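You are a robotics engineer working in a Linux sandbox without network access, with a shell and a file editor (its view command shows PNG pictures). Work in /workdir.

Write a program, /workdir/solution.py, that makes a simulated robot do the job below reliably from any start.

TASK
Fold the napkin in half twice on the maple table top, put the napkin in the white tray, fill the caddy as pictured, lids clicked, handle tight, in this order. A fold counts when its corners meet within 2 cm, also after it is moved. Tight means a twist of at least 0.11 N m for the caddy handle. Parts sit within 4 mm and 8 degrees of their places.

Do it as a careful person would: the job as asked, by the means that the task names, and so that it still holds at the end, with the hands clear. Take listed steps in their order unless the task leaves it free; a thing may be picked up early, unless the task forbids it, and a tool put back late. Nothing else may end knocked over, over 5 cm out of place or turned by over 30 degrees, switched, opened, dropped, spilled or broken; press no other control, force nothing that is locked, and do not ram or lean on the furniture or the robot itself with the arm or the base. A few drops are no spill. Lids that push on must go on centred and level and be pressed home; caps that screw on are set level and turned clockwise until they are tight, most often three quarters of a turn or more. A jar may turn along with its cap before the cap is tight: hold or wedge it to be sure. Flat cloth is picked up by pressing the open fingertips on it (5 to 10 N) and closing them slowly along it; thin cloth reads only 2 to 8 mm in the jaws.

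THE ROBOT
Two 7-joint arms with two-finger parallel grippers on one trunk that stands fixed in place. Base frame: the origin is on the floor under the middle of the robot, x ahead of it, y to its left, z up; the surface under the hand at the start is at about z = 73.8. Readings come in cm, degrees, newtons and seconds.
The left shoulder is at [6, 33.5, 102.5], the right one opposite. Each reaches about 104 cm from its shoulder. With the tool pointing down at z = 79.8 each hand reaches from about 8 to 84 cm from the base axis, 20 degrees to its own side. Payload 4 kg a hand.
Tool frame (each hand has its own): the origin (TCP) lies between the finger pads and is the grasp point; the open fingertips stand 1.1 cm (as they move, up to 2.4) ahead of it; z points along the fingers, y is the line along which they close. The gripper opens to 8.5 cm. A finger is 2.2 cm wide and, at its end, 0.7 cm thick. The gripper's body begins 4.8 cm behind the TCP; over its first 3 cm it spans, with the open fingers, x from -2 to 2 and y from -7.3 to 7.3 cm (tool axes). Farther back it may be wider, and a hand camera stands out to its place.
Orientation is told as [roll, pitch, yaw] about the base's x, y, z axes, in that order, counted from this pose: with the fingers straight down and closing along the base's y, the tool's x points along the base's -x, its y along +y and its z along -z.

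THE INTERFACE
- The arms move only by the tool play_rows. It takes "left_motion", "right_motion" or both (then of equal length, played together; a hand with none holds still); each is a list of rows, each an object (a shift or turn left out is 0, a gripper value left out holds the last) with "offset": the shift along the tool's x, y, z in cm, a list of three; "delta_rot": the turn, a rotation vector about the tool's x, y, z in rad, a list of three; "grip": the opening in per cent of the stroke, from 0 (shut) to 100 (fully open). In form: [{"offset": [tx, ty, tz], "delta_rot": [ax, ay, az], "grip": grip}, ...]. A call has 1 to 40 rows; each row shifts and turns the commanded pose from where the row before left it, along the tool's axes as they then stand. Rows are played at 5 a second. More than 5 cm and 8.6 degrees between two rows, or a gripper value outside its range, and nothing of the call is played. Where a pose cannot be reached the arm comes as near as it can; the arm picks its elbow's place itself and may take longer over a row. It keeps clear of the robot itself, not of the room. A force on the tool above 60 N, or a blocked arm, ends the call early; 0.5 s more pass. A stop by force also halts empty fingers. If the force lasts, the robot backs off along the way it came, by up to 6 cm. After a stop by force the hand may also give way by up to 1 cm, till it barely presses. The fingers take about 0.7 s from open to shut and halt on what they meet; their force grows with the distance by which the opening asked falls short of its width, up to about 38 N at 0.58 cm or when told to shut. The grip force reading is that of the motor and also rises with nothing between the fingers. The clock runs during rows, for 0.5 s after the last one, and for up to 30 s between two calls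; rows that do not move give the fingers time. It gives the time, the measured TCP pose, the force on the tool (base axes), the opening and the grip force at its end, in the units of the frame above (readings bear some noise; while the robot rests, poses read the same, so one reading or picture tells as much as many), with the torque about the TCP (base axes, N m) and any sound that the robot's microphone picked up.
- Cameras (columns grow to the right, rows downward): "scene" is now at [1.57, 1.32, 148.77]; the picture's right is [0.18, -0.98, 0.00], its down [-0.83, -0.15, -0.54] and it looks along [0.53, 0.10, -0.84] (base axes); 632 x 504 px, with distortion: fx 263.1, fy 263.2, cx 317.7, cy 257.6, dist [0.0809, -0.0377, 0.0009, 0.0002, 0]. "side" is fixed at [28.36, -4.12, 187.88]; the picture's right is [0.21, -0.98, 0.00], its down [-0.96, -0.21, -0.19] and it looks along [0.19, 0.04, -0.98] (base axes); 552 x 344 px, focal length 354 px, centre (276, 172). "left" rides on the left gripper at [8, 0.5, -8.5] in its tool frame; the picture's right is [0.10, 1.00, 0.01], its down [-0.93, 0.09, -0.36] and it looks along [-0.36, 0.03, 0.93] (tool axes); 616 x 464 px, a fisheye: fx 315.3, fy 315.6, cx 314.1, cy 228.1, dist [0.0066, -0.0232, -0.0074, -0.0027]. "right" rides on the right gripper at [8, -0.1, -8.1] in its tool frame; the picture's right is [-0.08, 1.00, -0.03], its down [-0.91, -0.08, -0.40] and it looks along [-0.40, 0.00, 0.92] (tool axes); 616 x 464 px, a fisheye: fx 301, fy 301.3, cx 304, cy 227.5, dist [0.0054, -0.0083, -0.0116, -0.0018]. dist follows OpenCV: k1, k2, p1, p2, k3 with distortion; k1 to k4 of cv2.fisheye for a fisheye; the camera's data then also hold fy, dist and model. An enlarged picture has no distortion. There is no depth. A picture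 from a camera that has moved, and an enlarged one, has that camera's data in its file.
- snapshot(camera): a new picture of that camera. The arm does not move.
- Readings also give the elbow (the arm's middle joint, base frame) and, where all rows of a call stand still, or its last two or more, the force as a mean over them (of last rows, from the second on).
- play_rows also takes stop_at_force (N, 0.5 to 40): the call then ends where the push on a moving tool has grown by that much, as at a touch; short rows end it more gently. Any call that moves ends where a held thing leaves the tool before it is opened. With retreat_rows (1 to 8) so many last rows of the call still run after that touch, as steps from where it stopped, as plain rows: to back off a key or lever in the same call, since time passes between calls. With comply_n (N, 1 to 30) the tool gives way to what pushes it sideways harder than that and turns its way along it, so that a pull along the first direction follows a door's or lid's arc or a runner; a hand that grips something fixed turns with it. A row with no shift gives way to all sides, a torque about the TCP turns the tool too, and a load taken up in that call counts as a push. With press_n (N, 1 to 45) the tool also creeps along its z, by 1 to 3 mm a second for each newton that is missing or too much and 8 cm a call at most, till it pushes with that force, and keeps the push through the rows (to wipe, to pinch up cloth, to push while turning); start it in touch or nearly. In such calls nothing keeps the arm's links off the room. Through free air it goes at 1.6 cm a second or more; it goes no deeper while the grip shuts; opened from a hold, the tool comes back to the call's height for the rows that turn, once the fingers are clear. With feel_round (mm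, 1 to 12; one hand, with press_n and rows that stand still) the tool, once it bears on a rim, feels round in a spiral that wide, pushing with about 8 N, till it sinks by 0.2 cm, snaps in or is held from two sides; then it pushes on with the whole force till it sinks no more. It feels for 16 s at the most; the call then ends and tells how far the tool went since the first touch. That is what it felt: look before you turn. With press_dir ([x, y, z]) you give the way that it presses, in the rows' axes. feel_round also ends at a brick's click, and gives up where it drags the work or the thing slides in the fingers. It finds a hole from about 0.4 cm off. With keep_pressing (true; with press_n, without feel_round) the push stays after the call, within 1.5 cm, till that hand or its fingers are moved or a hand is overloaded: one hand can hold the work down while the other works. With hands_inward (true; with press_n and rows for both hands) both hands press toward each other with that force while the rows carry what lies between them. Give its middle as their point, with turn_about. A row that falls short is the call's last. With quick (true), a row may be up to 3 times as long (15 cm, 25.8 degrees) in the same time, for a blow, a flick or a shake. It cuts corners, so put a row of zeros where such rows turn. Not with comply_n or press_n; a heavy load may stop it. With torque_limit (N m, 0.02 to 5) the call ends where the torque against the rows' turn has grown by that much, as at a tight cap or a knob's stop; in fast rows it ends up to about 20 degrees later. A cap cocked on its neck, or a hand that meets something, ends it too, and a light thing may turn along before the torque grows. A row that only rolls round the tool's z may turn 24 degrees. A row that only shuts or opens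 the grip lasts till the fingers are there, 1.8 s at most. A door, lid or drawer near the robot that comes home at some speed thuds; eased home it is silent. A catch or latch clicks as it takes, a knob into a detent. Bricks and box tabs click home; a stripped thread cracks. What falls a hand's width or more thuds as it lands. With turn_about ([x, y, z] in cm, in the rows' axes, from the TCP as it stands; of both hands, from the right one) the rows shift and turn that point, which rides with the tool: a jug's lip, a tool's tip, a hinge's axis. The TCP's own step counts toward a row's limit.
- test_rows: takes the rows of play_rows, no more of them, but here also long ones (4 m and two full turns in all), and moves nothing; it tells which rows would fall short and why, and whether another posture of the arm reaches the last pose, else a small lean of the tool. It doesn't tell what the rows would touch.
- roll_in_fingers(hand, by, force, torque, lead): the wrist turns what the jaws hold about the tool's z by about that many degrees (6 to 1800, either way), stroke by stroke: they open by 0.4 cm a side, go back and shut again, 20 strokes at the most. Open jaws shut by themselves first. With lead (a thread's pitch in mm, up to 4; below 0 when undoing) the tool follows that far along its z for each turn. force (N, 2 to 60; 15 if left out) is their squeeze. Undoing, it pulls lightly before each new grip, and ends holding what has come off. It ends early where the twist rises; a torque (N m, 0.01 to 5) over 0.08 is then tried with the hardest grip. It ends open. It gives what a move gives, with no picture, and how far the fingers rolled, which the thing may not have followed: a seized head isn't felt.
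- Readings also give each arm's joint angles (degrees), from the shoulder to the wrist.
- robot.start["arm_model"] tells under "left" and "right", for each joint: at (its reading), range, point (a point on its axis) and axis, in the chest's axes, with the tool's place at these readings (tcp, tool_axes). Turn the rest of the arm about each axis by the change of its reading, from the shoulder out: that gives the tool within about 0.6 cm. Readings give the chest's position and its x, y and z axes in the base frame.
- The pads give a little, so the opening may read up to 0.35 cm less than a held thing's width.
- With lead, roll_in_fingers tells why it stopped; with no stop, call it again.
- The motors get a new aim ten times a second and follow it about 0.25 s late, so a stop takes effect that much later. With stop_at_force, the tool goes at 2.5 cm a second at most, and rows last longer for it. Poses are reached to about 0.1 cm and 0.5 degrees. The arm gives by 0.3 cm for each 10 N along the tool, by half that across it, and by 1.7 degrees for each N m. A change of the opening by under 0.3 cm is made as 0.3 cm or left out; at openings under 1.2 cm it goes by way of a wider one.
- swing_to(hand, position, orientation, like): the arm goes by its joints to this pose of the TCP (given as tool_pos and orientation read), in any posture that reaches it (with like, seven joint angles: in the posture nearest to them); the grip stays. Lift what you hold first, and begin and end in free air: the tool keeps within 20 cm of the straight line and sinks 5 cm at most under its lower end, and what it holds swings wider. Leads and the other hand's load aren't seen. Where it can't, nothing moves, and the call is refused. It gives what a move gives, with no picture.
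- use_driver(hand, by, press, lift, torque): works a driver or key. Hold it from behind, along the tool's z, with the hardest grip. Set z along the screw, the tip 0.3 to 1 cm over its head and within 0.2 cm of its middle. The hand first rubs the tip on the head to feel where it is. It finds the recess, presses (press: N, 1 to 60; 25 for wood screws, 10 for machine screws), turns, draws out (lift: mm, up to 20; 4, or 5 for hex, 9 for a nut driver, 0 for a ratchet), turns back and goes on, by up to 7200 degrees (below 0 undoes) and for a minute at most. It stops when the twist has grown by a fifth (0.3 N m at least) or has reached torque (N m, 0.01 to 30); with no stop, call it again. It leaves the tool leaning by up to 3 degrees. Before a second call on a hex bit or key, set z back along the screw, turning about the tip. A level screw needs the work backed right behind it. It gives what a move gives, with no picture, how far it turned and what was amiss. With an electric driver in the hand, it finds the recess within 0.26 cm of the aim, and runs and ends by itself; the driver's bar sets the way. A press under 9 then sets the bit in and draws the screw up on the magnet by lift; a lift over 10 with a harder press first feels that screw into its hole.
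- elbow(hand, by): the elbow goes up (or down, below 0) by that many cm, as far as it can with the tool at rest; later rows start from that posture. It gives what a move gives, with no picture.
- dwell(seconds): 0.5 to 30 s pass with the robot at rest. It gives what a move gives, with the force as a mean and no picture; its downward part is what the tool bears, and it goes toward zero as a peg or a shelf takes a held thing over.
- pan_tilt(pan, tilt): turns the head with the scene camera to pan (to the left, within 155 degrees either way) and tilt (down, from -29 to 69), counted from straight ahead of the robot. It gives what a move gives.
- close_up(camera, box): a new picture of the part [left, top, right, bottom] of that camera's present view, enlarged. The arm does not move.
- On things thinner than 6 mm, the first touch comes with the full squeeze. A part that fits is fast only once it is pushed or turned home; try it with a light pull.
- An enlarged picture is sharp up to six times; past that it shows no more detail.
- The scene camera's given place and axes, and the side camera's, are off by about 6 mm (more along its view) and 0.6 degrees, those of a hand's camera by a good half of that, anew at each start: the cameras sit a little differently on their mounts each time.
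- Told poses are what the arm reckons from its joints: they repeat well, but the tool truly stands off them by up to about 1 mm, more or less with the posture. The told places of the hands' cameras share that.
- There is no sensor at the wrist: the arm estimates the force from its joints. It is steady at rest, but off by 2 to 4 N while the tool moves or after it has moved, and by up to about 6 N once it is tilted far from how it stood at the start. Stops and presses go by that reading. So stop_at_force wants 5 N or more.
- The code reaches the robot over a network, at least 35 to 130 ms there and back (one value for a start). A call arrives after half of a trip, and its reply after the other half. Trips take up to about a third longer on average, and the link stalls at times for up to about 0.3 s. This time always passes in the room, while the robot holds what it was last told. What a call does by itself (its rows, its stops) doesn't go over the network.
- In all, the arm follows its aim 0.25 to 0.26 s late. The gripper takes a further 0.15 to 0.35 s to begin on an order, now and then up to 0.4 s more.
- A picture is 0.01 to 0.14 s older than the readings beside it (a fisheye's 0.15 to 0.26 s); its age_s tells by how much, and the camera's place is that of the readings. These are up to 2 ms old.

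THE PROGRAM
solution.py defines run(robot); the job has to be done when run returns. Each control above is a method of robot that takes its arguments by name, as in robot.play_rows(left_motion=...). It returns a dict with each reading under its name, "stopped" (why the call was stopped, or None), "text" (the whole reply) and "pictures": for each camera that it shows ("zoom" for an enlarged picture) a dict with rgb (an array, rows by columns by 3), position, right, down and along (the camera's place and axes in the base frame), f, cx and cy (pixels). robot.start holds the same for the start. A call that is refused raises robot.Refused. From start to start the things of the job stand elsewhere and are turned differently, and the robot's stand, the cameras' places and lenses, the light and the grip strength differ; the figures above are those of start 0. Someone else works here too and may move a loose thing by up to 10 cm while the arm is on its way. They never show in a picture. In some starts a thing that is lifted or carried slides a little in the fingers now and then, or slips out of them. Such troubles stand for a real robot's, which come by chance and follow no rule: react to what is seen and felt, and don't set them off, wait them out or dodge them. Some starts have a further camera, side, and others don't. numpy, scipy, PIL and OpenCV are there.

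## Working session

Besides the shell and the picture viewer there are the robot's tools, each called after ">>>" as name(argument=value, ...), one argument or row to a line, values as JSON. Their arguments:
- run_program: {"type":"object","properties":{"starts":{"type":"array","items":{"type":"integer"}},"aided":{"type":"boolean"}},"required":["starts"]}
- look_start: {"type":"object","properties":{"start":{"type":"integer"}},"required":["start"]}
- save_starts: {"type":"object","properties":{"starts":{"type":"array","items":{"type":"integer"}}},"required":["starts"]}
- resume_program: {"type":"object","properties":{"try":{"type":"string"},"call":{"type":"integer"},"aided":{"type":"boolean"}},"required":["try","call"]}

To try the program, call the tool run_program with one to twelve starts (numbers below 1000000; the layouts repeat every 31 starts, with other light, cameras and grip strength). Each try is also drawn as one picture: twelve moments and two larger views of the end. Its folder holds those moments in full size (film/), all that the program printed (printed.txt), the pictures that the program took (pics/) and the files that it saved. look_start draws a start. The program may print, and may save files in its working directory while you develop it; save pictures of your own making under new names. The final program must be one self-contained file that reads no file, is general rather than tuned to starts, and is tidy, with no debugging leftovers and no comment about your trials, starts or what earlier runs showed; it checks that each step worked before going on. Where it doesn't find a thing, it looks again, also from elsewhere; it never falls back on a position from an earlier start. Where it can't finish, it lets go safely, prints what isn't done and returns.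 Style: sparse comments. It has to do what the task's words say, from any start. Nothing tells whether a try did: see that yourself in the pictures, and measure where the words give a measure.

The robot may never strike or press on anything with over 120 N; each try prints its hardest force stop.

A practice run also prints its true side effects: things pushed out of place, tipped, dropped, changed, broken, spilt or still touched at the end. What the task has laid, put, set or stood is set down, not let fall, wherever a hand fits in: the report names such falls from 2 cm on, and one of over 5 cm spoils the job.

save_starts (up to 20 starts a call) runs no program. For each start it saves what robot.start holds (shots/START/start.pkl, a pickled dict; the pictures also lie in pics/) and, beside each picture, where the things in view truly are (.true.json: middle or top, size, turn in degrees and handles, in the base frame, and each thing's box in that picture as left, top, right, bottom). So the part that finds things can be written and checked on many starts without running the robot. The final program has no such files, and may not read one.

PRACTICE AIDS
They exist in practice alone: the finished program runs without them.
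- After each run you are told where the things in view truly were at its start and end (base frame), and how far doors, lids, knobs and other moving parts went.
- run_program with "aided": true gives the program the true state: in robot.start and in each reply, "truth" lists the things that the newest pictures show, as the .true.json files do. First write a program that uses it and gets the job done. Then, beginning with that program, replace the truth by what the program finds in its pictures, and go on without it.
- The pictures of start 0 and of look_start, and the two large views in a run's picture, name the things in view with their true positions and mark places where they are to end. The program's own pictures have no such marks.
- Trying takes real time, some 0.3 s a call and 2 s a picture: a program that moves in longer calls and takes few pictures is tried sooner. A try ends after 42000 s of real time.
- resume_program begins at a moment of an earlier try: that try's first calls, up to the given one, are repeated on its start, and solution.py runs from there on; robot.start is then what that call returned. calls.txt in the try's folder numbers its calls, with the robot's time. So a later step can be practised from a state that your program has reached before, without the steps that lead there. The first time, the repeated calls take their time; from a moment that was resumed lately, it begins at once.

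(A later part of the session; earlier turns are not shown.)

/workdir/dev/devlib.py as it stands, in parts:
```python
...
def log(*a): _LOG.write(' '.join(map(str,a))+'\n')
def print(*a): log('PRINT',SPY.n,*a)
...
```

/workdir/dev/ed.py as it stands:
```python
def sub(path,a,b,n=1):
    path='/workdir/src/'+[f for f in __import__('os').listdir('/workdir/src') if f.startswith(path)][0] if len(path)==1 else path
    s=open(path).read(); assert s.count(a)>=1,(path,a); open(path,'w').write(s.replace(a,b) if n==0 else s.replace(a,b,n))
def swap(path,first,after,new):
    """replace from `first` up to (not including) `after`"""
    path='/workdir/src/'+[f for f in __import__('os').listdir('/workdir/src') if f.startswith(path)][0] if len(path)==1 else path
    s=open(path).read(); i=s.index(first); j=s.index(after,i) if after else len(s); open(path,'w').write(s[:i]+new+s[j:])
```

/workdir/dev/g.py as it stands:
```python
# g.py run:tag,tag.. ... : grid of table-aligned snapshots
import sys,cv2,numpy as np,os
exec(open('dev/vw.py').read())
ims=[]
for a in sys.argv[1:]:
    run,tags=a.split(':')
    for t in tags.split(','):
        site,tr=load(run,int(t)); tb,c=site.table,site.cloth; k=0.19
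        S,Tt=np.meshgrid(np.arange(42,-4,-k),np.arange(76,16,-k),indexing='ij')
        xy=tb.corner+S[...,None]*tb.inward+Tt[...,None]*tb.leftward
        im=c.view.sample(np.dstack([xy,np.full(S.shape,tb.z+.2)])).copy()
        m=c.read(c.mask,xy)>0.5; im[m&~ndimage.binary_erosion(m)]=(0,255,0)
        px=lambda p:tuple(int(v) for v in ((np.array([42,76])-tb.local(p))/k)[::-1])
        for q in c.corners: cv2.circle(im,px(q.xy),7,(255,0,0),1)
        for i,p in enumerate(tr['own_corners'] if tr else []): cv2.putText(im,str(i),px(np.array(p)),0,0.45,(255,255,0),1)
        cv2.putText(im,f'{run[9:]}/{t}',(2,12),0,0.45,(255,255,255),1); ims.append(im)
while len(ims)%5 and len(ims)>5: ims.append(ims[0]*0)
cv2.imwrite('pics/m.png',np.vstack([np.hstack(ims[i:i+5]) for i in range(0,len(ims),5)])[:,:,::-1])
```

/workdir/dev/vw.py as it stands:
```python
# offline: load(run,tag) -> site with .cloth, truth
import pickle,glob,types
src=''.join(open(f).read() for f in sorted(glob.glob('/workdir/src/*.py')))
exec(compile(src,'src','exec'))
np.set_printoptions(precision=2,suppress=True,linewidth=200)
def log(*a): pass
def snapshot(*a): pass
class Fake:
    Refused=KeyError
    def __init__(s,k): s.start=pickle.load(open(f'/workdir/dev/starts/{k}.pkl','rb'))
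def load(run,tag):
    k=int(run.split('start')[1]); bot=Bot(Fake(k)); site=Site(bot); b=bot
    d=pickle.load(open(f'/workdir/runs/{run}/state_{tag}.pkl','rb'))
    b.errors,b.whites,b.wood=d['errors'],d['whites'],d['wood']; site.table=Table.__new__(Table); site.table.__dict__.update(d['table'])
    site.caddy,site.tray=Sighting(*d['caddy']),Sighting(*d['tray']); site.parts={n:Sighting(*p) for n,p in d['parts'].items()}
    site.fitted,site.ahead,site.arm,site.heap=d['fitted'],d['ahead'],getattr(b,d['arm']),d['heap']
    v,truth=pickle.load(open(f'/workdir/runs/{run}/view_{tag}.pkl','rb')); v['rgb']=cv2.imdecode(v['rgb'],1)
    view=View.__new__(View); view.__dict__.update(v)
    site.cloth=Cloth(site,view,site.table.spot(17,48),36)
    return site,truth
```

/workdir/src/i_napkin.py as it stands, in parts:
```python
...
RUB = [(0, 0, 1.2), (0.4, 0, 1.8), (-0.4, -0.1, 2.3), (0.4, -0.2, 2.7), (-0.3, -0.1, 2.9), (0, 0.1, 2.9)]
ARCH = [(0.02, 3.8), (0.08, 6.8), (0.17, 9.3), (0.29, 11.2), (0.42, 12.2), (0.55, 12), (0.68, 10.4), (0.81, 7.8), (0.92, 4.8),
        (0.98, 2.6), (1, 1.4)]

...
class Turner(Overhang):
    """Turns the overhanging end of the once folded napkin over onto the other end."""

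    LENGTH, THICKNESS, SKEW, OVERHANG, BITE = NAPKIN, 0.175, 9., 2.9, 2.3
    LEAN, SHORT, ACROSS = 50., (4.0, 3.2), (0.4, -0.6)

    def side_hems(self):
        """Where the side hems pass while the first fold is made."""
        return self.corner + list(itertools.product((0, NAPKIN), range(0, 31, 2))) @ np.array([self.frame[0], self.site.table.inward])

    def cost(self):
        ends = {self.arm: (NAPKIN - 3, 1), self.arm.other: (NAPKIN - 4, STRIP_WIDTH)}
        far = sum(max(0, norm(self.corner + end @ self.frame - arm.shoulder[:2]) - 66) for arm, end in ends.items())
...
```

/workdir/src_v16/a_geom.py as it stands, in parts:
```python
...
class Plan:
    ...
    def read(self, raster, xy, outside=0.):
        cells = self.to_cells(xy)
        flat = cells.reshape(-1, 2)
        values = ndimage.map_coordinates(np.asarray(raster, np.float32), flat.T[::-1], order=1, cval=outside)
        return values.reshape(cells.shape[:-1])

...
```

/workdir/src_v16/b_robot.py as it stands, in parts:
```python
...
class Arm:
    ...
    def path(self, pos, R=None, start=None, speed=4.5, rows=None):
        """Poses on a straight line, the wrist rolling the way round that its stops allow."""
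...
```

View /workdir/pics/m.png

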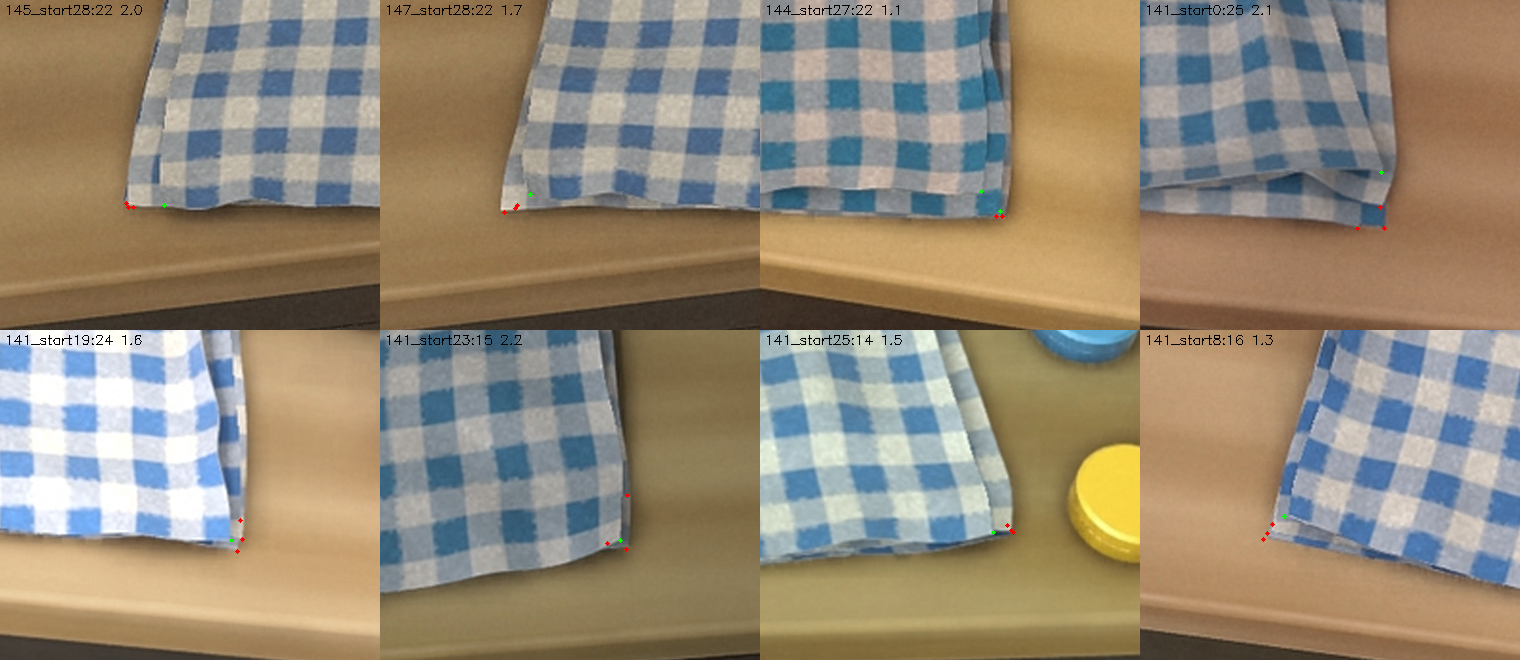

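```bash
cd /workdir && cat > /tmp/e.py <<'E'
exec(open('dev/ed.py').read())
sub('i',"LEAN, SHORT, ACROSS = 50., (4.0, 3.2), (0.4, -0.6)","LEAN, SHORT, ACROSS = 50., (6.6, 5.1), (0.2, -1.0)")
sub('i',"""ARCH = [(0.02, 3.8), (0.08, 6.8), (0.17, 9.3), (0.29, 11.2), (0.42, 12.2), (0.55, 12), (0.68, 10.4), (0.81, 7.8), (0.92, 4.8),
        (0.98, 2.6), (1, 1.4)]""","ARCH = [(0.02, 3.8), (0.09, 6.8), (0.19, 9.3), (0.32, 11.2), (0.47, 12.2), (0.61, 12), (0.75, 10.4), (0.89, 7.8), (1, 5.2)]")
E
python3 /tmp/e.py; cat dev/f1.py | head -30; python3 dev/f1.py 118 | cut -c1-150
```

```text
# offsets of the held (top) corners against the lower ones after fold 1: (inward, leftward) at the left and right end
import glob,re,sys,os,numpy as np
np.set_printoptions(precision=1,suppress=True,linewidth=200,sign=' ')
C=lambda l:np.array([[float(v) for v in m] for m in re.findall(r'(-?[\d.]+),(-?[\d.]+),(-?[\d.]+)',l)][-4:])
for d in sorted(glob.glob('runs/*_start*'),key=lambda d:int(d[5:].split('_')[0])):
    n=int(d.split('/')[1].split('_')[0])
    if n<int(sys.argv[1]) or not os.path.exists(d+'/log.txt'): continue
    L=[l for l in open(d+'/log.txt').read().split('\n') if not l.startswith('  #')]
    for i,l in enumerate(L):
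        if not l.startswith('  opened'): continue
        last=lambda p:next((x for x in L[i::-1] if x.startswith(p)),'')
        half,down,op=C(last('  half')),C(last('  down')),C(l)
        nap=next((x for x in L[i:] if x.startswith('NAP ')),''); post=C(nap); pk=next((x for x in L[i:] if x.startswith('packet')),'')
        top=half[:,0]>10; left=half[:,1]>half[:,1].mean()
        if len(post)<4 or (top&left).sum()!=1: print(d,'bad',nap); continue
        k=lambda t,lf:np.flatnonzero((top==t)&(left==lf))[0]
        u=(post[k(0,1)]-post[k(0,0)])[:2]; u/=np.linalg.norm(u); v=np.array([u[1],-u[0]])
        def unroll(p): return np.array([min(p[0],-0.4)+p[2]+0.3 if p[2]<-0.8 and p[0]>-1.5 else -0.4-np.hypot(p[0]+.4,p[2]) if p[0]<-0.4 else p[0],p[1]])
        off=[unroll(post[k(1,e)])-unroll(post[k(0,e)]) for e in (1,0)]
        print((d[5:].replace('_start','/')+':'+nap.split()[1]).ljust(10),re.sub(r' side.*|lengths|span|[\[\]]','',last('lengths')).ljust(18),'g',*last('  half').split()[-4:-2],'| low z',half[[k(0,1),k(0,0)],2],op[[k(0,1),k(0,0)],2],'top',op[[k(1,1),k(1,0)],2],'| in',np.array(off)@v,'left',np.array(off)@u,'|',pk.split(']]')[-1][:30])
runs/120_start11 bad NAP 23 call 359 0.22
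120/13:21   25.84 26.33  31.0 g 0.17 0.2 | low z [-2.7 -2.8] [-3.2 -2.9] top [-3.1 -3.4] | in [-0.1 -0.5] left [-0.9  1. ] |  [ 31.76  16.29 522.74   
120/4:10    26.08 26.57  31.2 g 0.2 0.2 | low z [-3.1 -3.1] [-4.7 -4.7] top [-4.2 -4.5] | in [ 0.7  0.2] left [ 0.5  0.3] |  [ 32.17  16.31 524.74   0
120/2:9     26.04 26.31  31.1 g 0.19 0.19 | low z [-2.  -2.9] [-3.6 -3.2] top [-2.8 -3.2] | in [ 0.8 -0.1] left [ 0.   0.2] |  [ 32.03  16.48 532.87  
120/6:10    26.2 26.1  31.4   g 0.19 0.19 | low z [-2.8 -2.9] [-4.6 -3.1] top [-3.6 -3.3] | in [ 0.7 -0.1] left [ 0.4  0.3] |  [ 32.1   16.71 534.38  
120/16:11   26.41 26.36  31.1 g 0.21 0.21 | low z [-3.3 -3. ] [-4.7 -4.7] top [-4.5 -4.4] | in [ 0.3  0.4] left [-0.5 -0.6] |  [ 32.04  16.34 524.2   
120/9:9     26.6  25.73  31.3 g 0.2 0.2 | low z [-3.2 -2.7] [-3.2 -3.9] top [-3.1 -3.6] | in [-0.2  0.2] left [-0.1  0.3] |  [ 32.07  16.45 530.37   0
120/15:7    26.02 25.92  30.9 g 0.21 0.21 | low z [-2.7 -2.8] [-2.9 -3.1] top [-2.5 -3.2] | in [ 0.  -0.3] left [ 0.4  0.4] |  [ 32.01  17.06 551.27  
122/11:10   26.52 26.45  31.3 g 0.21 0.21 | low z [-3.1 -3.1] [-3.2 -3.3] top [-4.2 -3.5] | in [-1.2 -0.3] left [ 0.2  0.2] |  [ 32.12  17.07 545.15  
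122/28:13   26.2  26.12  31.4 g 0.19 0.19 | low z [-3.2 -2.9] [-3.7 -3.2] top [-4.  -3.3] | in [-0.3 -0.3] left [ 0.1 -0.2] |  [ 32.3   16.87 550.04  
122/20:18   25.99 26.34  31.7 g 0.23 0.17 | low z [-3.1 -2.9] [-4.7 -4.3] top [-4.3 -4.5] | in [ 0.3 -0.3] left [ 0.2  0.3] |  [ 31.76  16.47 518.65  
122/24:12   26.42 26.38  31.8 g 0.2 0.15 | low z [-2.9 -3.1] [-4.8 -4.7] top [-4.5 -4.5] | in [ 0.5  0.1] left [-0.4  0.1] |  [ 31.93  16.34 523.37   
122/21:10   26.99 26.69  31.5 g 0.16 0.2 | low z [-2.9 -3. ] [-3.2 -3.3] top [-3.7 -4.6] | in [-0.5 -1.4] left [-0.1  0.4] |  [ 31.73  17.03 543.1    
122/27:15   26.6  26.33  31.1 g 0.19 0.19 | low z [-3.1 -2.3] [-3.3 -3.9] top [-3.6 -3.9] | in [-0.3 -0.1] left [-0.5 -0.3] |  [ 31.68  16.38 521.19  
138/6:12    26.56 26.49  31.8 g 0.19 0.19 | low z [-4.9 -4.4] [-4.9 -4.8] top [-4.7 -4.8] | in [ 0.1  0.1] left [-0.5 -0.3] |  [ 31.54  16.23 518.69  
138/12:9    26.41 26.78  31.9 g 0.15 0.2 | low z [-4.8 -3.9] [-6.5 -6.1] top [-6.  -6.2] | in [ 0.8  0.5] left [-0.3 -0.1] |  [ 32.11  16.1  514.82   
139/3:12    26.43  31.7       g 0.2 0.2 | low z [-4.6 -4.6] [-4.8 -4.7] top [-4.6 -4.4] | in [ 0.3  0.1] left [-0.1  0. ] |  [ 32.03  16.29 524.88   0
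139/15:10   26.13 25.86  31.5 g 0.21 0.21 | low z [-4.5 -4.5] [-5.8 -4.6] top [-4.8 -4.4] | in [ 1.   0.1] left [ 0.2  0.3] |  [ 31.96  16.65 534.06  
139/0:10    26.16  31.0       g 0.2 0.23 | low z [-4.8 -4.7] [-4.9 -4.8] top [-4.7 -4.6] | in [-0.2  0. ] left [ 0.1  0.5] |  [ 30.19  16.46 507.62   
139/0:21    26.27  31.4       g 0.2 0.23 | low z [-4.3 -4.4] [-4.6 -4.7] top [-4.5 -4.5] | in [ 0.5  0.2] left [-0.3  0.1] |  [ 31.81  16.5  527.15   
139/25:9    26.24 26.5   31.1 g 0.2 0.2 | low z [-3.9 -4.5] [-4.5 -4.8] top [-4.3 -4.6] | in [ 0.1  0.2] left [-0.1  0.1] |  [ 31.71  16.48 526.34   0
139/25:21   26.54  31.6       g 0.2 0.15 | low z [-4.7 -4.7] [-4.8 -5.5] top [-4.6 -4.9] | in [ 0.2  0.6] left [-0.4 -0.1] |  [ 31.77  16.52 526.79   
139/1:12    26.12  31.0       g 0.2 0.2 | low z [-4.7 -4.5] [-6.4 -6.3] top [-6.2 -6.2] | in [ 0.5  0.2] left [-0.2 -0.2] |  [ 32.09  16.32 515.68   0
139/17:10   26.83  31.3       g 0.15 0.15 | low z [-4.5 -3.4] [-5.1 -5. ] top [-4.8 -4.6] | in [ 0.5  0.4] left [ 0.3  0.5] |  [ 32.3   16.4  523.73  
139/30:9    26.52  31.5       g 0.2 0.2 | low z [-4.6 -2. ] [-6.9 -3.5] top [-6.6 -4.5] | in [ 0.6 -0.3] left [ 1.2  1.4] |  [ 32.67  16.71 543.08   0
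139/6:10    26.6  31.6        g 0.16 0.19 | low z [-4.7 -4.7] [-6.4 -6.5] top [-6.2 -6.3] | in [ 0.8  0.2] left [ 0.3  0.4] |  [ 32.16  16.34 519.28  
139/13:16   26.  31.2         g 0.2 0.2 | low z [-4.5 -4.7] [-5.1 -4.8] top [-4.3 -4.7] | in [ 0.8  0.2] left [-0.1 -0. ] |  [ 32.01  16.38 525.28   0
141/19:20   25.68  31.5       g 0.2 0.2 | low z [-4.7 -4.6] [-6.2 -6.2] top [-5.2 -5.9] | in [ 1.1  0.4] left [ 0.  -0.1] |  [ 31.51  16.56 524.9    0
141/18:7    26.28  31.3       g 0.2 0.2 | low z [-4.7 -4.7] [-5. -5.] top [-4.7 -4.8] | in [ 0.4  0.1] left [ 0.3  0.5] |  [ 31.96  16.47 529.22   0.9
141/30:10   26.98  31.5       g 0.2 0.2 | low z [-4. -1.] [-5.7 -3.2] top [-5.1 -5.4] | in [ 0.8 -2.1] left [ 1.9  2. ] |  [ 33.12  17.31 562.39   0.8
141/30:19   26.87  31.6       g 0.2 0.2 | low z [-4.7 -3.3] [-6.4 -6.4] top [-6.  -6.3] | in [ 0.7  0.2] left [ 0.2  0.6] |  [ 31.88  16.33 515.02   0
141/0:19    26.24  31.2       g 0.2 0.2 | low z [-4.6 -3.1] [-6.2 -6.4] top [-5.7 -6.8] | in [ 0.4  0. ] left [ 0.8  0.9] |  [ 32.35  16.24 520.29   0
141/25:9    26.46  31.6       g 0.2 0.2 | low z [-4.5 -4.4] [-6.3 -6.2] top [-6. -6.] | in [ 0.4  0.3] left [ 0.7  0.1] |  [ 32.27  16.35 515.74   0.8
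141/12:30   26.6  30.7        g 0.2 0.2 | low z [-4.6 -4.5] [-4.8 -4.6] top [-4.7 -4.7] | in [ 0.  -0.1] left [-0.4 -0.3] |  [ 32.03  16.43 529.54   0
141/26:18   26.29 26.17  31.6 g 0.2 0.2 | low z [-4.7 -4.6] [-5.  -4.9] top [-4.3 -4.3] | in [ 0.7  0.6] left [-0.4  0.2] |  [ 31.98  16.42 526.34   0
141/5:21    26.51 26.41  31.8 g 0.17 0.2 | low z [-4.8 -4.3] [-5.3 -4.8] top [-4.3 -4.7] | in [ 1.1  0. ] left [-0.3  0.4] |  [ 31.54  16.37 519.75   
141/15:8    26.32 26.01  31.3 g 0.21 0.21 | low z [-4.4 -4.3] [-4.6 -4.6] top [-4.4 -4.8] | in [ 0.3 -0.3] left [-0.5 -0.3] |  [ 31.84  16.52 530.78  
141/8:12    26.74  31.4       g 0.2 0.2 | low z [-4.3 -4.6] [-4.8 -5.8] top [-4.6 -5.3] | in [ 0.2  0.5] left [-0.2  0.5] |  [ 31.79  16.3  517.68   0
141/23:10   26.35 25.68  31.5 g 0.21 0.17 | low z [-4.4 -4.4] [-5.9 -6.3] top [-5.7 -4.8] | in [ 0.3  1.6] left [-1.2 -0.4] |  [ 32.22  16.43 512.78  
```

```bash
cd /workdir && python3 dev/sp.py 118 | cut -c1-170
```

```text
118/19 
```

```bash
cd /workdir && cat > dev/sp.py <<'E'
# sp.py run# : every square seen after fold 2: spread:length,depth,flatness (T = in the tray)
import glob,re,sys,os
for d in sorted(glob.glob('runs/*_start*'),key=lambda d:int(d[5:].split('_')[0])):
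    if int(d[5:].split('_')[0])<int(sys.argv[1]) or not os.path.exists(d+'/log.txt'): continue
    L=[l for l in open(d+'/log.txt').read().split('\n') if not l.startswith('  #')]; out=[]
    for a,b in zip(L,L[1:]):
        if a.startswith('  over') and out: out.append('||')
        if a.startswith('NAP ') and 'spread' in a and b.startswith('packet') and float(a.split()[-1])<9:
            v=[float(x) for x in b.split(']]')[-1].strip(' []').split()]; t=float(a.split()[5].split(',')[1]); z=min(float(c.split(',')[2]) for c in a.split()[5:9])
            out.append('%s%s:%.1f,%.1f,%s'%('T'*(z>0.3 and t>60),a.split()[-1],v[0],v[1],'%.2f'%v[3] if len(v)>3 else ''))
    if out: print(d[5:].replace('_start','/').ljust(7),*out)
E
python3 dev/sp.py 120 | cut -c1-190
```

```text
120/4   0.7:16.4,16.7,0.82 0.8:16.8,16.7,0.85 T1.0:16.9,16.2,0.85
120/2   1.6:16.4,17.0,0.82 2.1:16.8,16.8,0.79 T1.6:15.5,15.6,0.79
120/6   1.3:16.6,16.9,0.87 1.3:16.4,16.6,0.89 T1.8:14.9,16.6,0.35
120/16  1.0:16.7,16.5,0.87 1.6:16.5,16.7,0.89 T1.4:15.3,15.8,0.82
120/9   1.5:16.3,16.5,0.72 1.9:16.5,16.6,0.78 1.2:16.2,17.1,0.82
120/15  2.0:16.8,16.7,0.83 1.8:16.7,16.5,0.87 1.9:16.8,16.5,0.88 T2.3:17.6,15.3,0.82
121/6   1.3:16.4,16.6,0.89 T1.1:16.3,15.4,0.81
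122/11  2.0:16.4,16.9,0.79 2.2:16.8,16.7,0.78 2.3:16.9,16.9,0.88 3.7:16.6,16.9,0.88 3.7:16.7,16.7,0.88 2.5:16.8,16.9,0.89 2.4:16.9,16.9,0.89 2.5:17.0,16.9,0.89 2.4:16.9,16.9,0.89 3.7:16.5,16
122/28  1.2:16.2,16.7,0.79 1.4:17.0,16.7,0.83 T6.2:17.1,12.8,0.14
122/20  0.9:16.5,16.5,0.77 1.0:16.6,16.7,0.68 T1.0:15.6,15.7,0.75
122/24  0.8:16.4,16.5,0.87 0.9:16.4,17.3,0.85 T0.8:15.0,15.7,0.83
127/21  2.5:16.6,16.8,0.62
128/28  1.3:16.2,16.8,0.80
129/28  1.4:16.2,16.7,0.76 1.4:17.0,16.6,0.83 2.2:15.3,16.9,0.69
130/28  1.3:17.0,16.6,0.84 1.5:17.0,16.6,0.85 2.2:15.1,16.9,0.75
131/21  2.5:16.4,17.0,0.82 1.4:16.6,16.8,0.87
132/28  1.8:17.1,16.8,0.67 2.4:18.2,16.6,0.70
133/28  2.4:17.3,16.7,0.83
134/28  2.8:17.5,16.8,0.86
135/27  2.4:17.2,16.5,0.82
136/27  2.6:17.2,16.5,0.54
137/28  1.2:16.4,16.7,0.83
138/6   1.9:16.7,16.7,0.75 1.9:17.3,17.7,0.82
138/12  1.5:16.2,17.3,0.87
139/3   1.9:16.1,16.9,0.70 2.1:16.8,16.6,0.82 T1.9:17.4,15.3,0.70
139/15  1.2:16.6,17.4,0.88
139/0   0.8:16.9,17.1,0.88
139/25  1.0:16.9,17.1,0.87
139/1   1.4:16.4,16.9,0.76 1.4:17.0,16.8,0.83 T1.3:15.9,14.7,0.77
139/17  1.3:16.5,16.8,0.78 1.5:16.9,16.8,0.82 T1.3:16.2,14.9,0.75
139/6   0.8:16.6,16.5,0.86 0.8:16.6,17.1,0.88 T0.6:15.2,16.9,0.76
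139/13  1.1:16.5,16.8,0.85 1.2:16.5,17.3,0.89 T1.1:15.2,15.6,0.81
141/19  1.6:16.4,17.4,0.85 1.6:16.7,16.7,0.84 T1.7:15.3,17.3,0.74
141/18  1.5:16.4,16.6,0.73 1.4:17.0,16.5,0.79 T1.7:16.5,16.8,0.69
141/30  0.8:16.6,16.9,0.89
141/0   2.1:16.4,17.0,0.42 2.3:16.6,16.8,0.54 T1.8:16.3,17.1,0.57
141/25  1.5:16.1,16.6,0.78 1.7:16.6,16.8,0.87 T1.7:17.2,15.5,0.80
141/12  5.5:14.8,16.5,0.61 6.4:14.8,16.4,0.42
141/26  1.1:16.5,16.7,0.87 1.1:16.9,16.9,0.88 T1.1:15.3,15.7,0.87
141/5   7.3:15.0,17.1,0.52 7.4:15.6,16.8,0.40
141/15  1.9:16.5,17.1,0.80 1.9:17.0,17.0,0.83 T3.4:16.8,16.0,0.59
141/8   1.3:16.4,16.9,0.89 2.0:16.4,16.8,0.89 T0.9:15.9,15.5,0.89
141/23  2.2:16.5,17.1,0.82 2.5:17.4,16.8,0.84 T2.1:15.7,15.9,0.78
142/27  1.5:16.4,16.8,0.85
143/28  1.6:16.6,16.8,0.86
144/27  1.1:16.4,16.5,0.87
145/28  2.0:16.4,16.7,0.83
146/27  1.8:16.6,16.9,0.85
147/28  1.7:16.7,16.5,0.86
```

```bash
cd /workdir && dev/l.sh 141_start22 216 229 330 | sed -E 's/F\[[^]]*\] //g'; dev/l.sh 141_start22 118 126 400 | sed -E 's/F\[[^]]*\] //g'; sed -n 1,148p src/b_robot.py
```

```text
#216  t511.5 L [27.54,49.09,85.37] [0.1,-14.9,144.1] g4.73 j[-33,20,-13,129,25,43,36] 
#217  t516.9 R [54.67,26.28,85.57] [0.2,25.2,-71.7] g4.68 j[34,73,-43,27,19,73,60] 
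#218  t518.1 L [29.64,47.12,82.36] [0.1,-14.9,144.1] g4.73 j[-27,26,-12,129,28,39,28] R [52.68,28.38,82.46] [0.1,25.1,-72.1] g4.68 j[36,74,-42,30,19,68,58] 
#219  t519.5 L [29.6,47.16,76.8] [0.2,-14.9,144.1] g4.73 j[-22,35,-6,131,34,28,21] R [52.61,28.41,76.74] [0.0,25.2,-72.1] g4.68 j[35,78,-41,32,19,62,59] 
#220 {'press_n': 15} t523.1 L [31.03,48.9,76.72] [-0.4,-14.7,143.9] g0.21 j[-25,36,-6,128,34,29,23] R [54.23,30.42,76.7] [0.1,25.7,-71.5] g0.16 j[41,85,-41,12,18,73,64] 
pinched 84 [('left',[5.9,58.9],0.21),('right',[8.5,29.5],0.16)]
#221  t524.6 L [31.1,49.04,79.65] [-0.2,-15.0,143.9] g0.21 j[-27,31,-10,127,31,35,27] R [53.92,30.08,78.23] [5.0,28.3,-69.4] g0.16 j[34,77,-42,35,19,57,62] 
carried [('left',0.7,0),('right',2.0,1)]
#222  t528.2 L [30.94,48.93,110.4] [3.6,-14.6,137.0] g0.21 j[-35,5,-15,93,12,92,62] R [51.64,27.79,110.23] [12.0,31.8,-72.1] g0.16 j[35,52,-41,31,15,74,50] 
#223  t529.0 L [30.86,49.18,110.35] [3.8,-14.6,137.0] g0.21 j[-35,5,-15,93,12,92,62] 
stretched 29.1 -> 29.5 pull 2.8 1
#224  t529.8 L [30.88,49.13,110.3] [3.8,-14.6,137.1] g0.21 j[-35,5,-15,93,12,92,62] 
#225  t531.2 L [27.64,45.3,117.35] [7.6,-14.8,136.1] g0.21 j[-34,1,-16,85,10,108,63] R [48.25,24.12,116.92] [12.2,32.0,-71.4] g0.16 j[31,44,-45,35,15,78,48] 
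#226 {'quick': True} t536.9 L [27.68,45.29,117.32] [8.1,-14.9,136.0] g0.21 j[-36,1,-18,84,10,108,63] R [48.27,24.12,116.96] [11.9,32.0,-71.5] g0.16 j[32,44,-43,34,13,78,48] 
#227  t538.3 L [21.98,39.38,117.21] [1.4,-14.5,137.2] g0.21 j[-37,-13,-22,95,7,106,59] R [43.0,18.68,117.14] [0.2,25.7,-77.2] g0.16 j[31,42,-43,35,10,91,43] 
#228  t542.0 L [22.4,39.88,81.14] [22.6,-14.3,132.3] g0.21 j[-32,32,-18,130,15,47,46] R [42.96,18.65,81.23] [0.2,25.8,-77.5] g0.16 j[23,56,-39,81,17,36,46] 
#229  t548.4 L [46.55,65.47,80.62] [30.2,-13.3,130.6] g0.21 j[-38,68,-13,45,18,100,74] R [65.85,43.18,79.71] [47.8,37.3,-52.9] g0.16 j[40,89,-44,22,22,20,73] 
#118  t280.4 L [43.07,51.28,79.4] [0.3,9.7,152.0] g0.21 j[-58,40,-37,116,32,28,30] R [62.13,38.84,84.9] [22.5,40.5,-72.0] g0.23 j[37,80,-49,25,27,41,54] 
#119  t284.1 L [35.19,44.92,110.26] [7.7,9.8,138.7] g0.21 j[-95,13,-75,93,0,86,62] R [50.48,28.61,110.1] [15.2,25.9,-81.8] g0.21 j[40,50,-41,34,29,73,32] 
#120 {'stop_at_force': 5} t291.4 L [28.23,51.32,110.23] [8.1,9.9,138.9] g0.21 j[-115,13,-79,94,1,90,78] stopped in row 34 (left hand): the force on the tool changed by as much as was asked; the commanded pose now lies on the row's line,as far along as t
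stretched 21.6 -> 30.3 pull 1.8 1
#121  t292.9 L [27.07,46.2,117.33] [11.6,-0.1,137.3] g0.21 j[-109,5,-80,83,2,107,72] R [47.99,24.32,117.07] [20.8,19.3,-84.6] g0.23 j[46,42,-36,33,33,82,28] 
#122 {'quick': True} t301.1 L [27.02,46.12,117.32] [12.0,-0.4,137.3] g0.21 j[-109,6,-81,83,3,107,70] R [47.89,24.34,117.13] [21.0,19.1,-84.4] g0.23 j[46,42,-35,33,33,82,28] 
#123  t302.9 L [21.59,40.34,117.23] [12.1,-0.4,137.3] g0.21 j[-110,-21,-48,93,-12,113,104] R [42.56,18.86,117.21] [13.1,12.4,-86.7] g0.23 j[45,38,-36,36,29,93,27] 
#124  t306.6 L [22.24,40.62,81.1] [25.8,0.2,137.3] g0.21 j[-175,-46,-116,131,-40,63,133] R [42.98,19.58,81.42] [-0.2,0.3,-87.7] g0.21 j[42,62,-33,56,31,70,22] 
#125  t309.3 L [29.07,48.21,81.69] [23.2,-0.2,137.2] g0.21 j[-175,-61,-102,114,-48,83,140] R [50.21,27.09,81.81] [7.4,6.7,-87.0] g0.23 j[47,70,-31,35,33,71,28] 
carried [('right',17.9,34),('left',19.8,7)]
PRINT 125 the arms cannot carry the napkin that way; looking again
#126  t311.0 R [50.3,27.15,81.81] [7.4,6.7,-87.1] g3.25 j[47,70,-31,35,33,71,28] 


STROKE = 8.5
UPPER_ARM, FOREARM, WRIST = 42.1, 31.5, 30.95
CROUCH, STRETCH = 26., 72.


class Arm:
    """Readings and kinematics of one arm."""

    def __init__(self, bot, name, model):
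        self.bot, self.name = bot, name
        self.side = 1 if name == 'left' else -1
        self.model, self.chest = model, np.array(bot.state['chest position'])
        self.shoulder = self.chest + at(model['point'][0], model['point'][1][2])

    def reading(self, key):
        return np.array(self.bot.state[f'{self.name}_{key}'], float)

    pos = property(lambda self: self.reading('tool_pos'))
    joints = property(lambda self: self.reading('joint angles'))
    force = property(lambda self: self.reading('force'))
    gap = property(lambda self: float(self.reading('finger_gap')))
    tip = property(lambda self: self.pos + self.axes[:, 2] * tip_reach(self.gap))
    other = property(lambda self: self.bot.right if self.side > 0 else self.bot.left)

    @property
    def axes(self):
        return Rotation.from_euler('xyz', self.reading('orientation'), degrees=True).as_matrix() @ TOOL_DOWN

    def pose_at(self, joints):
        model = self.model
        pos, R = np.array(model['tcp']), np.transpose(model['tool_axes'])
        for point, axis, change in list(zip(model['point'], model['axis'], joints - model['at']))[::-1]:
            pos, R = point + turn(axis, change) @ (pos - point), turn(axis, change) @ R
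        return self.chest + pos, R

    def stretch(self, pos, R):
        return norm(pos - WRIST * R[:, 2] - self.shoulder)

    def bearing(self, pos, R=TOOL_DOWN):
        return heading(at(pos, 0) - WRIST * R[:, 2] - self.shoulder)

    def roll_of(self, pos, R):
        """The wrist's roll at a pose, roughly; its stops lie near +-175 degrees."""
        return wrap(yaw_and_lean(R)[0] - self.bearing(pos, R) - self.side * 174)

    def strain(self, pos, axes, yaws):
        """How awkward each of many poses is for the arm."""
        wrists = pos - WRIST * axes[..., 2] - self.shoulder
        stretch = np.linalg.norm(wrists, axis=-1)
        bearing = np.arctan2(wrists[..., 1], wrists[..., 0])
        roll = np.abs(wrap(yaws - np.degrees(bearing) - self.side * 174))
        crook = np.arccos(np.clip((stretch ** 2 + FOREARM ** 2 - UPPER_ARM ** 2) / (2 * stretch * FOREARM), -1, 1))
        slope = np.arcsin(wrists[..., 2] / stretch) - crook
        forearm = np.stack([np.cos(slope) * np.cos(bearing), np.cos(slope) * np.sin(bearing), np.sin(slope)], -1)
        bend = np.degrees(np.arccos(np.clip((forearm * axes[..., 2]).sum(-1), -1, 1)))
        elbow_ahead = np.linalg.norm(wrists[..., :2], axis=-1) - FOREARM * np.cos(slope)
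        return (5 * np.maximum(0, stretch - 70) + 60 * np.maximum(0, stretch - STRETCH)
                + 6 * np.maximum(0, 32 - stretch) + 60 * np.maximum(0, CROUCH - stretch) + 7 * np.maximum(0, 3 - elbow_ahead)
                + 2 * np.maximum(0, roll - 130) + 0.03 * roll + 6 * np.maximum(0, bend - 108))

    def within_reach(self, pos, R):
        """The nearest pose on the same level that the arm reaches."""
        wrist = pos - WRIST * R[:, 2] - self.shoulder
        limits = np.sqrt(np.maximum(0, np.square([CROUCH, STRETCH]) - wrist[2] ** 2))
        return pos + at(unit(wrist[:2]) * np.clip(norm(wrist[:2]), *limits) - wrist[:2], 0)

    def detour(self, pos, R, start, speed):
        """A path that bends round the shoulder where the wrist would come too near to it."""
        poses = [start]
        for point, axes in self.path(pos, R, start, speed):
            poses += self.path(self.within_reach(point, axes), axes, poses[-1], 4.9)
        return poses[1:]

    def path(self, pos, R=None, start=None, speed=4.5, rows=None):
        """Poses on a straight line, the wrist rolling the way round that its stops allow."""
        p0, R0 = start or (self.pos, self.axes)
        pos, R = np.asarray(pos, float), R0 if R is None else R
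        (yaw0, lean0), (yaw1, lean1) = yaw_and_lean(R0), yaw_and_lean(R)
        roll0 = self.roll_of(p0, R0)
        if angle_between(R0, self.axes) < 20:
            roll0 += 360 * round((-self.side * self.joints[6] - roll0) / 360)
        swung = wrap(self.bearing(pos, R) - self.bearing(p0, R0))
        sweep = wrap(yaw1 - yaw0)
        roll1 = roll0 + sweep - swung
        if abs(roll1) > 180 and abs(sweep) > 2:
            sweep -= 360 * np.sign(roll1)
        swing = norm(lean1 - lean0)
        least = int(np.ceil(max(1, norm(pos - p0) / speed, np.hypot(abs(sweep) + 0.4 * swing, swing) / 8)))
        n = max(least, rows or 0)
        return [(p0 + (pos - p0) * s, tool(yaw0 + sweep * s, lean0 + (lean1 - lean0) * s))
                for s in np.arange(1, n + 1) / n]

    def rows(self, poses, gaps=None):
        p0, R0 = self.pos, self.axes
        rows = []
        for i, (p, R) in enumerate(poses):
            rows.append({'offset': (R0.T @ (p - p0)).tolist(), 'delta_rot': rotvec(R0.T @ R).tolist()})
            if gaps is not None:
                rows[-1]['grip'] = float(np.clip(100 * np.broadcast_to(gaps, len(poses))[i] / STROKE, 0, 100))
            p0, R0 = p, R
        return rows

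    def play(self, rows, **options):
        return self.bot.play({self: rows}, **options)

    def move(self, pos, R=None, gap=None, speed=4.5, settle=0, **options):
        poses = self.path(pos, R, speed=speed)
        return self.play(self.rows(poses + poses[-1:] * settle, gap), **options)

    def shift(self, by, **options):
        return self.move(self.pos + by, **options)

    def grip(self, gap):
        return self.play([{'grip': float(np.clip(100 * gap / STROKE, 0, 100))}])

    def raise_elbow(self):
        if abs(self.joints[2]) > 12:
            with contextlib.suppress(Trouble):
                self.bot.call('elbow', hand=self.name, by=25)

    def swing_to(self, pos, R, posture):
        angles = Rotation.from_matrix(R @ TOOL_DOWN).as_euler('xyz', degrees=True)
        self.bot.call('swing_to', hand=self.name, position=pos.tolist(), orientation=angles.tolist(), like=posture.tolist())

    def swing(self, pos, R):
        """Go to a pose by the joints, into the posture with the elbow up; from a much twisted posture in stages."""
        posture = np.array([-self.side * self.bearing(pos, R), 20, 0, 75, 0, 85, -self.side * self.roll_of(pos, R)])
        try:
            self.swing_to(pos, R, posture)
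        except Trouble:
            for joints in np.linspace(self.joints, posture, 5)[1:-1]:
                self.swing_to(*self.pose_at(joints), joints)
            self.swing_to(pos, R, posture)


class Bot:
    """The robot's controls with its latest readings."""

    def __init__(self, robot):
        self.robot = robot
        self.state = dict(robot.start)
        self.left, self.right = self.arms = [Arm(self, n, robot.start['arm_model'][n]) for n in ('left', 'right')]
        self.views = {name: View(p) for name, p in robot.start['pictures'].items()}
        self.mounts = {a.name: (a.axes.T @ (self.views[a.name].eye - a.pos), self.views[a.name].axes @ a.axes)
                       for a in self.arms}
        self.errors = {camera: np.zeros(6) for camera in self.views}
```

```bash
cd /workdir && python3 dev/g.py 141_start22:14,15,16,35 141_start30:37,38,39,40
```

```text
(no output)
```

View /workdir/pics/m.png

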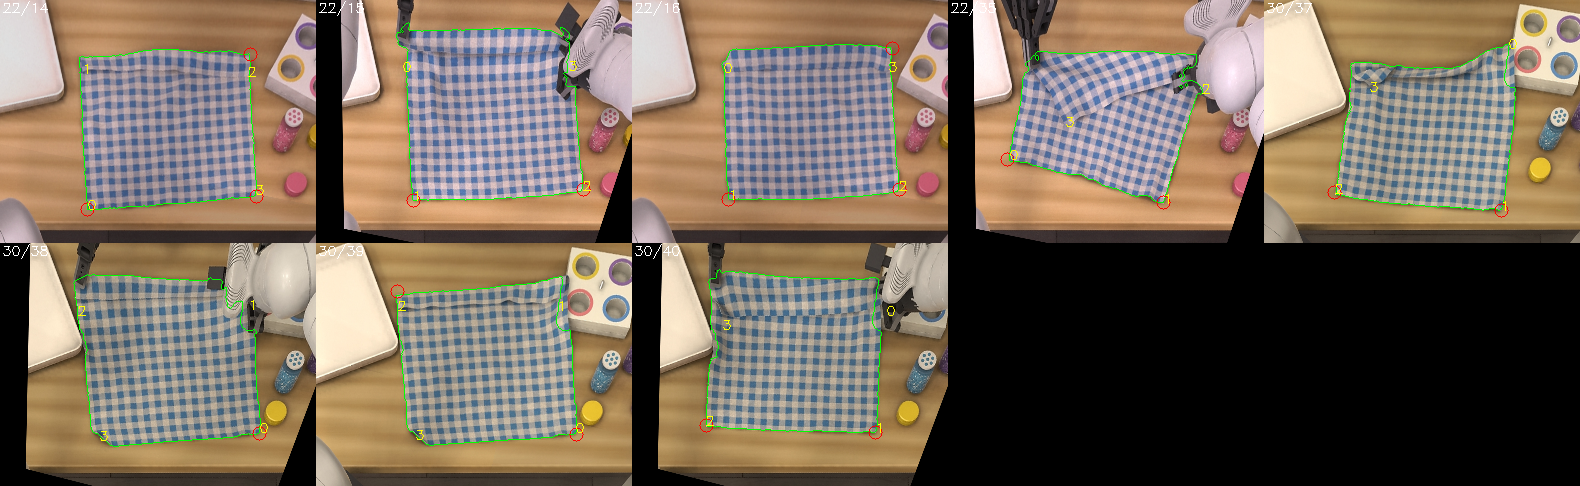

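```bash
cd /workdir && grep -n "def " src/e_site.py | tr '\n' ' ' | sed 's/  */ /g'; echo; sed -n '/def stances/,/def look_at_cloth/p' src/e_site.py | head -125
```

```text
22:def hand_balls(gap): 33:def part_posts(name, part): 39:def tilted(yaws, tilts): 48: def __init__(self, bot): 56: def level(self, height): 59: def well(self, colour): 62: def in_tray(self, xy, margin): 65: def posts(self, skip=()): 80: def room(self, centres, radii, skip=()): 98: def room_at(self, xy, skip=()): 101: def clearance(self, pos, axes, gap, skip=(), load=()): 110: def stances(self, arm, point, depth, yaws, leans, gap, skip=(), best_lean=0.): 119: def stance(self, *arguments, **options): 122: def route(self, arm, pos, R, gap=None, skip=(), load=()): 139: def travel(self, arm, pos, R, gap=None, skip=(), load=()): 153: def unwind(self, arm, pos, R): 159: def parking(self, arm): 163: def park(self, *arms): 176: def explore(self): 192: def survey(self): 197: def take_stock(self): 214: def look_at_tray(self): 220: def look_at_cloth(self, middle, radius=22): 226: def sight(self, view, name, middle, radius, foot=0., allowed=None): 241: def state_of(self, name): 246: def add_sightings(self, view, middle, half): 253: def add_fallen(self, view, name, middle, half): 267: def unclaimed(self, view, xy, z): 280: def unrefuted(self, xy): 283: def off_tray(self, view, xy, z): 287: def on_caddy(self, view, xy, z): 290: def bareness(self, spots, radius): 295: def feel_table(self): 312: def landmarks(self, view): 326: def calibrate(self): 347: def cast_of(self, view): 355:def adjust_mounts(shots, caddy, parts, table): 359: def misses(guess): 
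    def stances(self, arm, point, depth, yaws, leans, gap, skip=(), best_lean=0.):
        """Poses that have the point this deep along the fingers, each with a cost for strain and lack of room."""
        axes = tool(yaws, leans)
        pos = point - axes[..., 2] * depth
        room = self.clearance(pos, axes, gap, skip)
        cost = (arm.strain(pos, axes, yaws) + 0.6 * np.linalg.norm(leans - best_lean, axis=1)
                + 80 * np.maximum(0, 0.5 - room) + 5 * np.maximum(0, 2 - room))
        return [Stance(*stance) for stance in zip(cost, pos, axes)]

    def stance(self, *arguments, **options):
        return min(self.stances(*arguments, **options), key=lambda stance: stance.cost)

    def route(self, arm, pos, R, gap=None, skip=(), load=()):
        """Poses that lead up, across and down to a pose; a longer way would also clear a shaker that has been moved."""
        widest, lowest = max(arm.gap, gap or 0), min(arm.pos[2], pos[2])
        if norm((pos - arm.pos)[:2]) > 6:
            balls = np.vstack([hand_balls(widest), *load])
            lowest = max(lowest, *(self.level(SHAKER_HEIGHT + 0.7) + (balls[:, 3] - balls[:, :3] @ axes[2]).max() for axes in (arm.axes, R)))
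        for z in lowest + np.arange(0, 42, 1.5):
            first = arm.within_reach(at(arm.pos, max(z, arm.pos[2])), arm.axes)
            last = arm.within_reach(at(pos, max(z, pos[2])), R)
            across = arm.detour(last, R, (first, arm.axes), 1.5)
            room = self.clearance(*map(np.array, zip(*across)), widest, skip, load)
            if room.min() > 1:
                break
        poses = arm.path(first) if norm(first - arm.pos) > 0.1 else []
        poses += poses[-1:] + arm.detour(last, R, (first, arm.axes), 3.5 if len(load) else 4.5)
        return poses + (poses[-1:] + arm.path(pos, R, start=poses[-1]) if norm(last - pos) > 0.1 else [])

    def travel(self, arm, pos, R, gap=None, skip=(), load=()):
        for _ in range(2):
            poses = self.route(arm, pos, R, gap, skip, load)
            stopped = arm.play(arm.rows(poses + poses[-1:] * 2, gap))
            if stopped and len(load):
                raise Trouble(stopped)
            if norm(arm.pos - pos) < 0.8 and angle_between(arm.axes, R) < 2.5:
                return
            blocked = norm(arm.force) > 9
            self.unwind(arm, pos, R)
            if blocked:
                break
        raise Trouble(f'the {arm.name} hand does not reach its place')

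    def unwind(self, arm, pos, R):
        """Take up a fresh posture high above a pose."""
        arm.move(arm.within_reach(at(arm.pos, max(arm.pos[2], self.level(30))), arm.axes))
        with contextlib.suppress(Trouble):
            arm.swing(arm.within_reach(at(pos, max(pos[2], self.level(34))), R), R)

    def parking(self, arm):
        bearing = arm.side * 38 + self.ahead * (1.5 if arm.side * self.ahead > 0 else 0.5)
        return at(arm.shoulder[:2] + 35 * way(bearing), ROUGH_TABLE_HEIGHT + 33), tool(bearing + 180)

    def park(self, *arms):
        """Take the hands out of the head camera's view."""
        motions = {}
        for arm in arms or self.bot.arms:
            pos, R = self.parking(arm)
            if norm(arm.pos - pos) > 2:
                motions[arm] = arm.rows(self.route(arm, pos, R) if self.tray else arm.path(pos, R))
        if motions:
            self.bot.play(motions)
        for arm in motions:
            if arm.joints[5] < 0 or arm.joints[1] < -10 or norm(arm.pos - self.parking(arm)[0]) > 5:
                self.unwind(arm, *self.parking(arm))

    def explore(self):
        """Find the table, the caddy, the tray and the napkin, turning the head where they are not in view."""
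        straight = self.ahead
        for pan in (0, -30, 30, -60, 60):
            self.ahead = straight + pan
            self.park()
            self.bot.call('pan_tilt', pan=self.ahead, tilt=53)
            self.scene = view = self.bot.panorama()
            self.bot.whites['scene'] = view.white = white_of(view.rgb)
            self.table = Table(view, self.table.z if self.table else ROUGH_TABLE_HEIGHT)
            self.bot.wood = view.wood = self.table.wood
            if self.take_stock() and self.cloth.area > SMALLEST_HEAP:
                self.arm = self.arm or min(self.bot.arms, key=lambda arm: norm(self.caddy.xy - arm.shoulder[:2]) + 8 * arm.side)
                return
        raise Trouble('the caddy, the tray and the napkin are not all to be seen')

    def survey(self):
        self.park()
        self.scene = self.bot.panorama()
        self.take_stock()

    def take_stock(self):
        view, table = self.scene, self.table
        caddy = find_caddy(view, table.spot(28, 35), 42, self.level(CADDY_HEIGHT), table.in_view) or self.caddy
        tray = find_tray(view, table.spot(28, 70), 48, self.level(TRAY_HEIGHT), table.in_view) or self.tray
        if not (caddy and tray):
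            return False
        self.caddy, self.tray = caddy, tray
        known, self.parts = self.parts, {}
        for name, part in known.items():
            seen = name[0] not in FINDERS and part.score > 0.5 and self.sight(view, name, part.xy, 2., part.foot)
            if seen:
                self.parts[name] = part._replace(xy=seen.xy)
        self.add_sightings(view, table.spot(28, table.local(caddy.xy)[1] + 10), 42)
        self.cloth = Cloth(self, view, table.spot(24, table.local(tray.xy)[1] - 18), 44)
        self.heap = self.cloth.posts()
        return True

    def look_at_tray(self):
        view = self.bot.zoom('scene', at(self.tray.xy, self.table.z), 26)
        tray = find_tray(view, self.tray.xy, 28, self.level(TRAY_HEIGHT), self.table.in_view)
        if tray and tray.score > 0.62:
            self.tray = tray

    def look_at_cloth(self, middle, radius=22):
```

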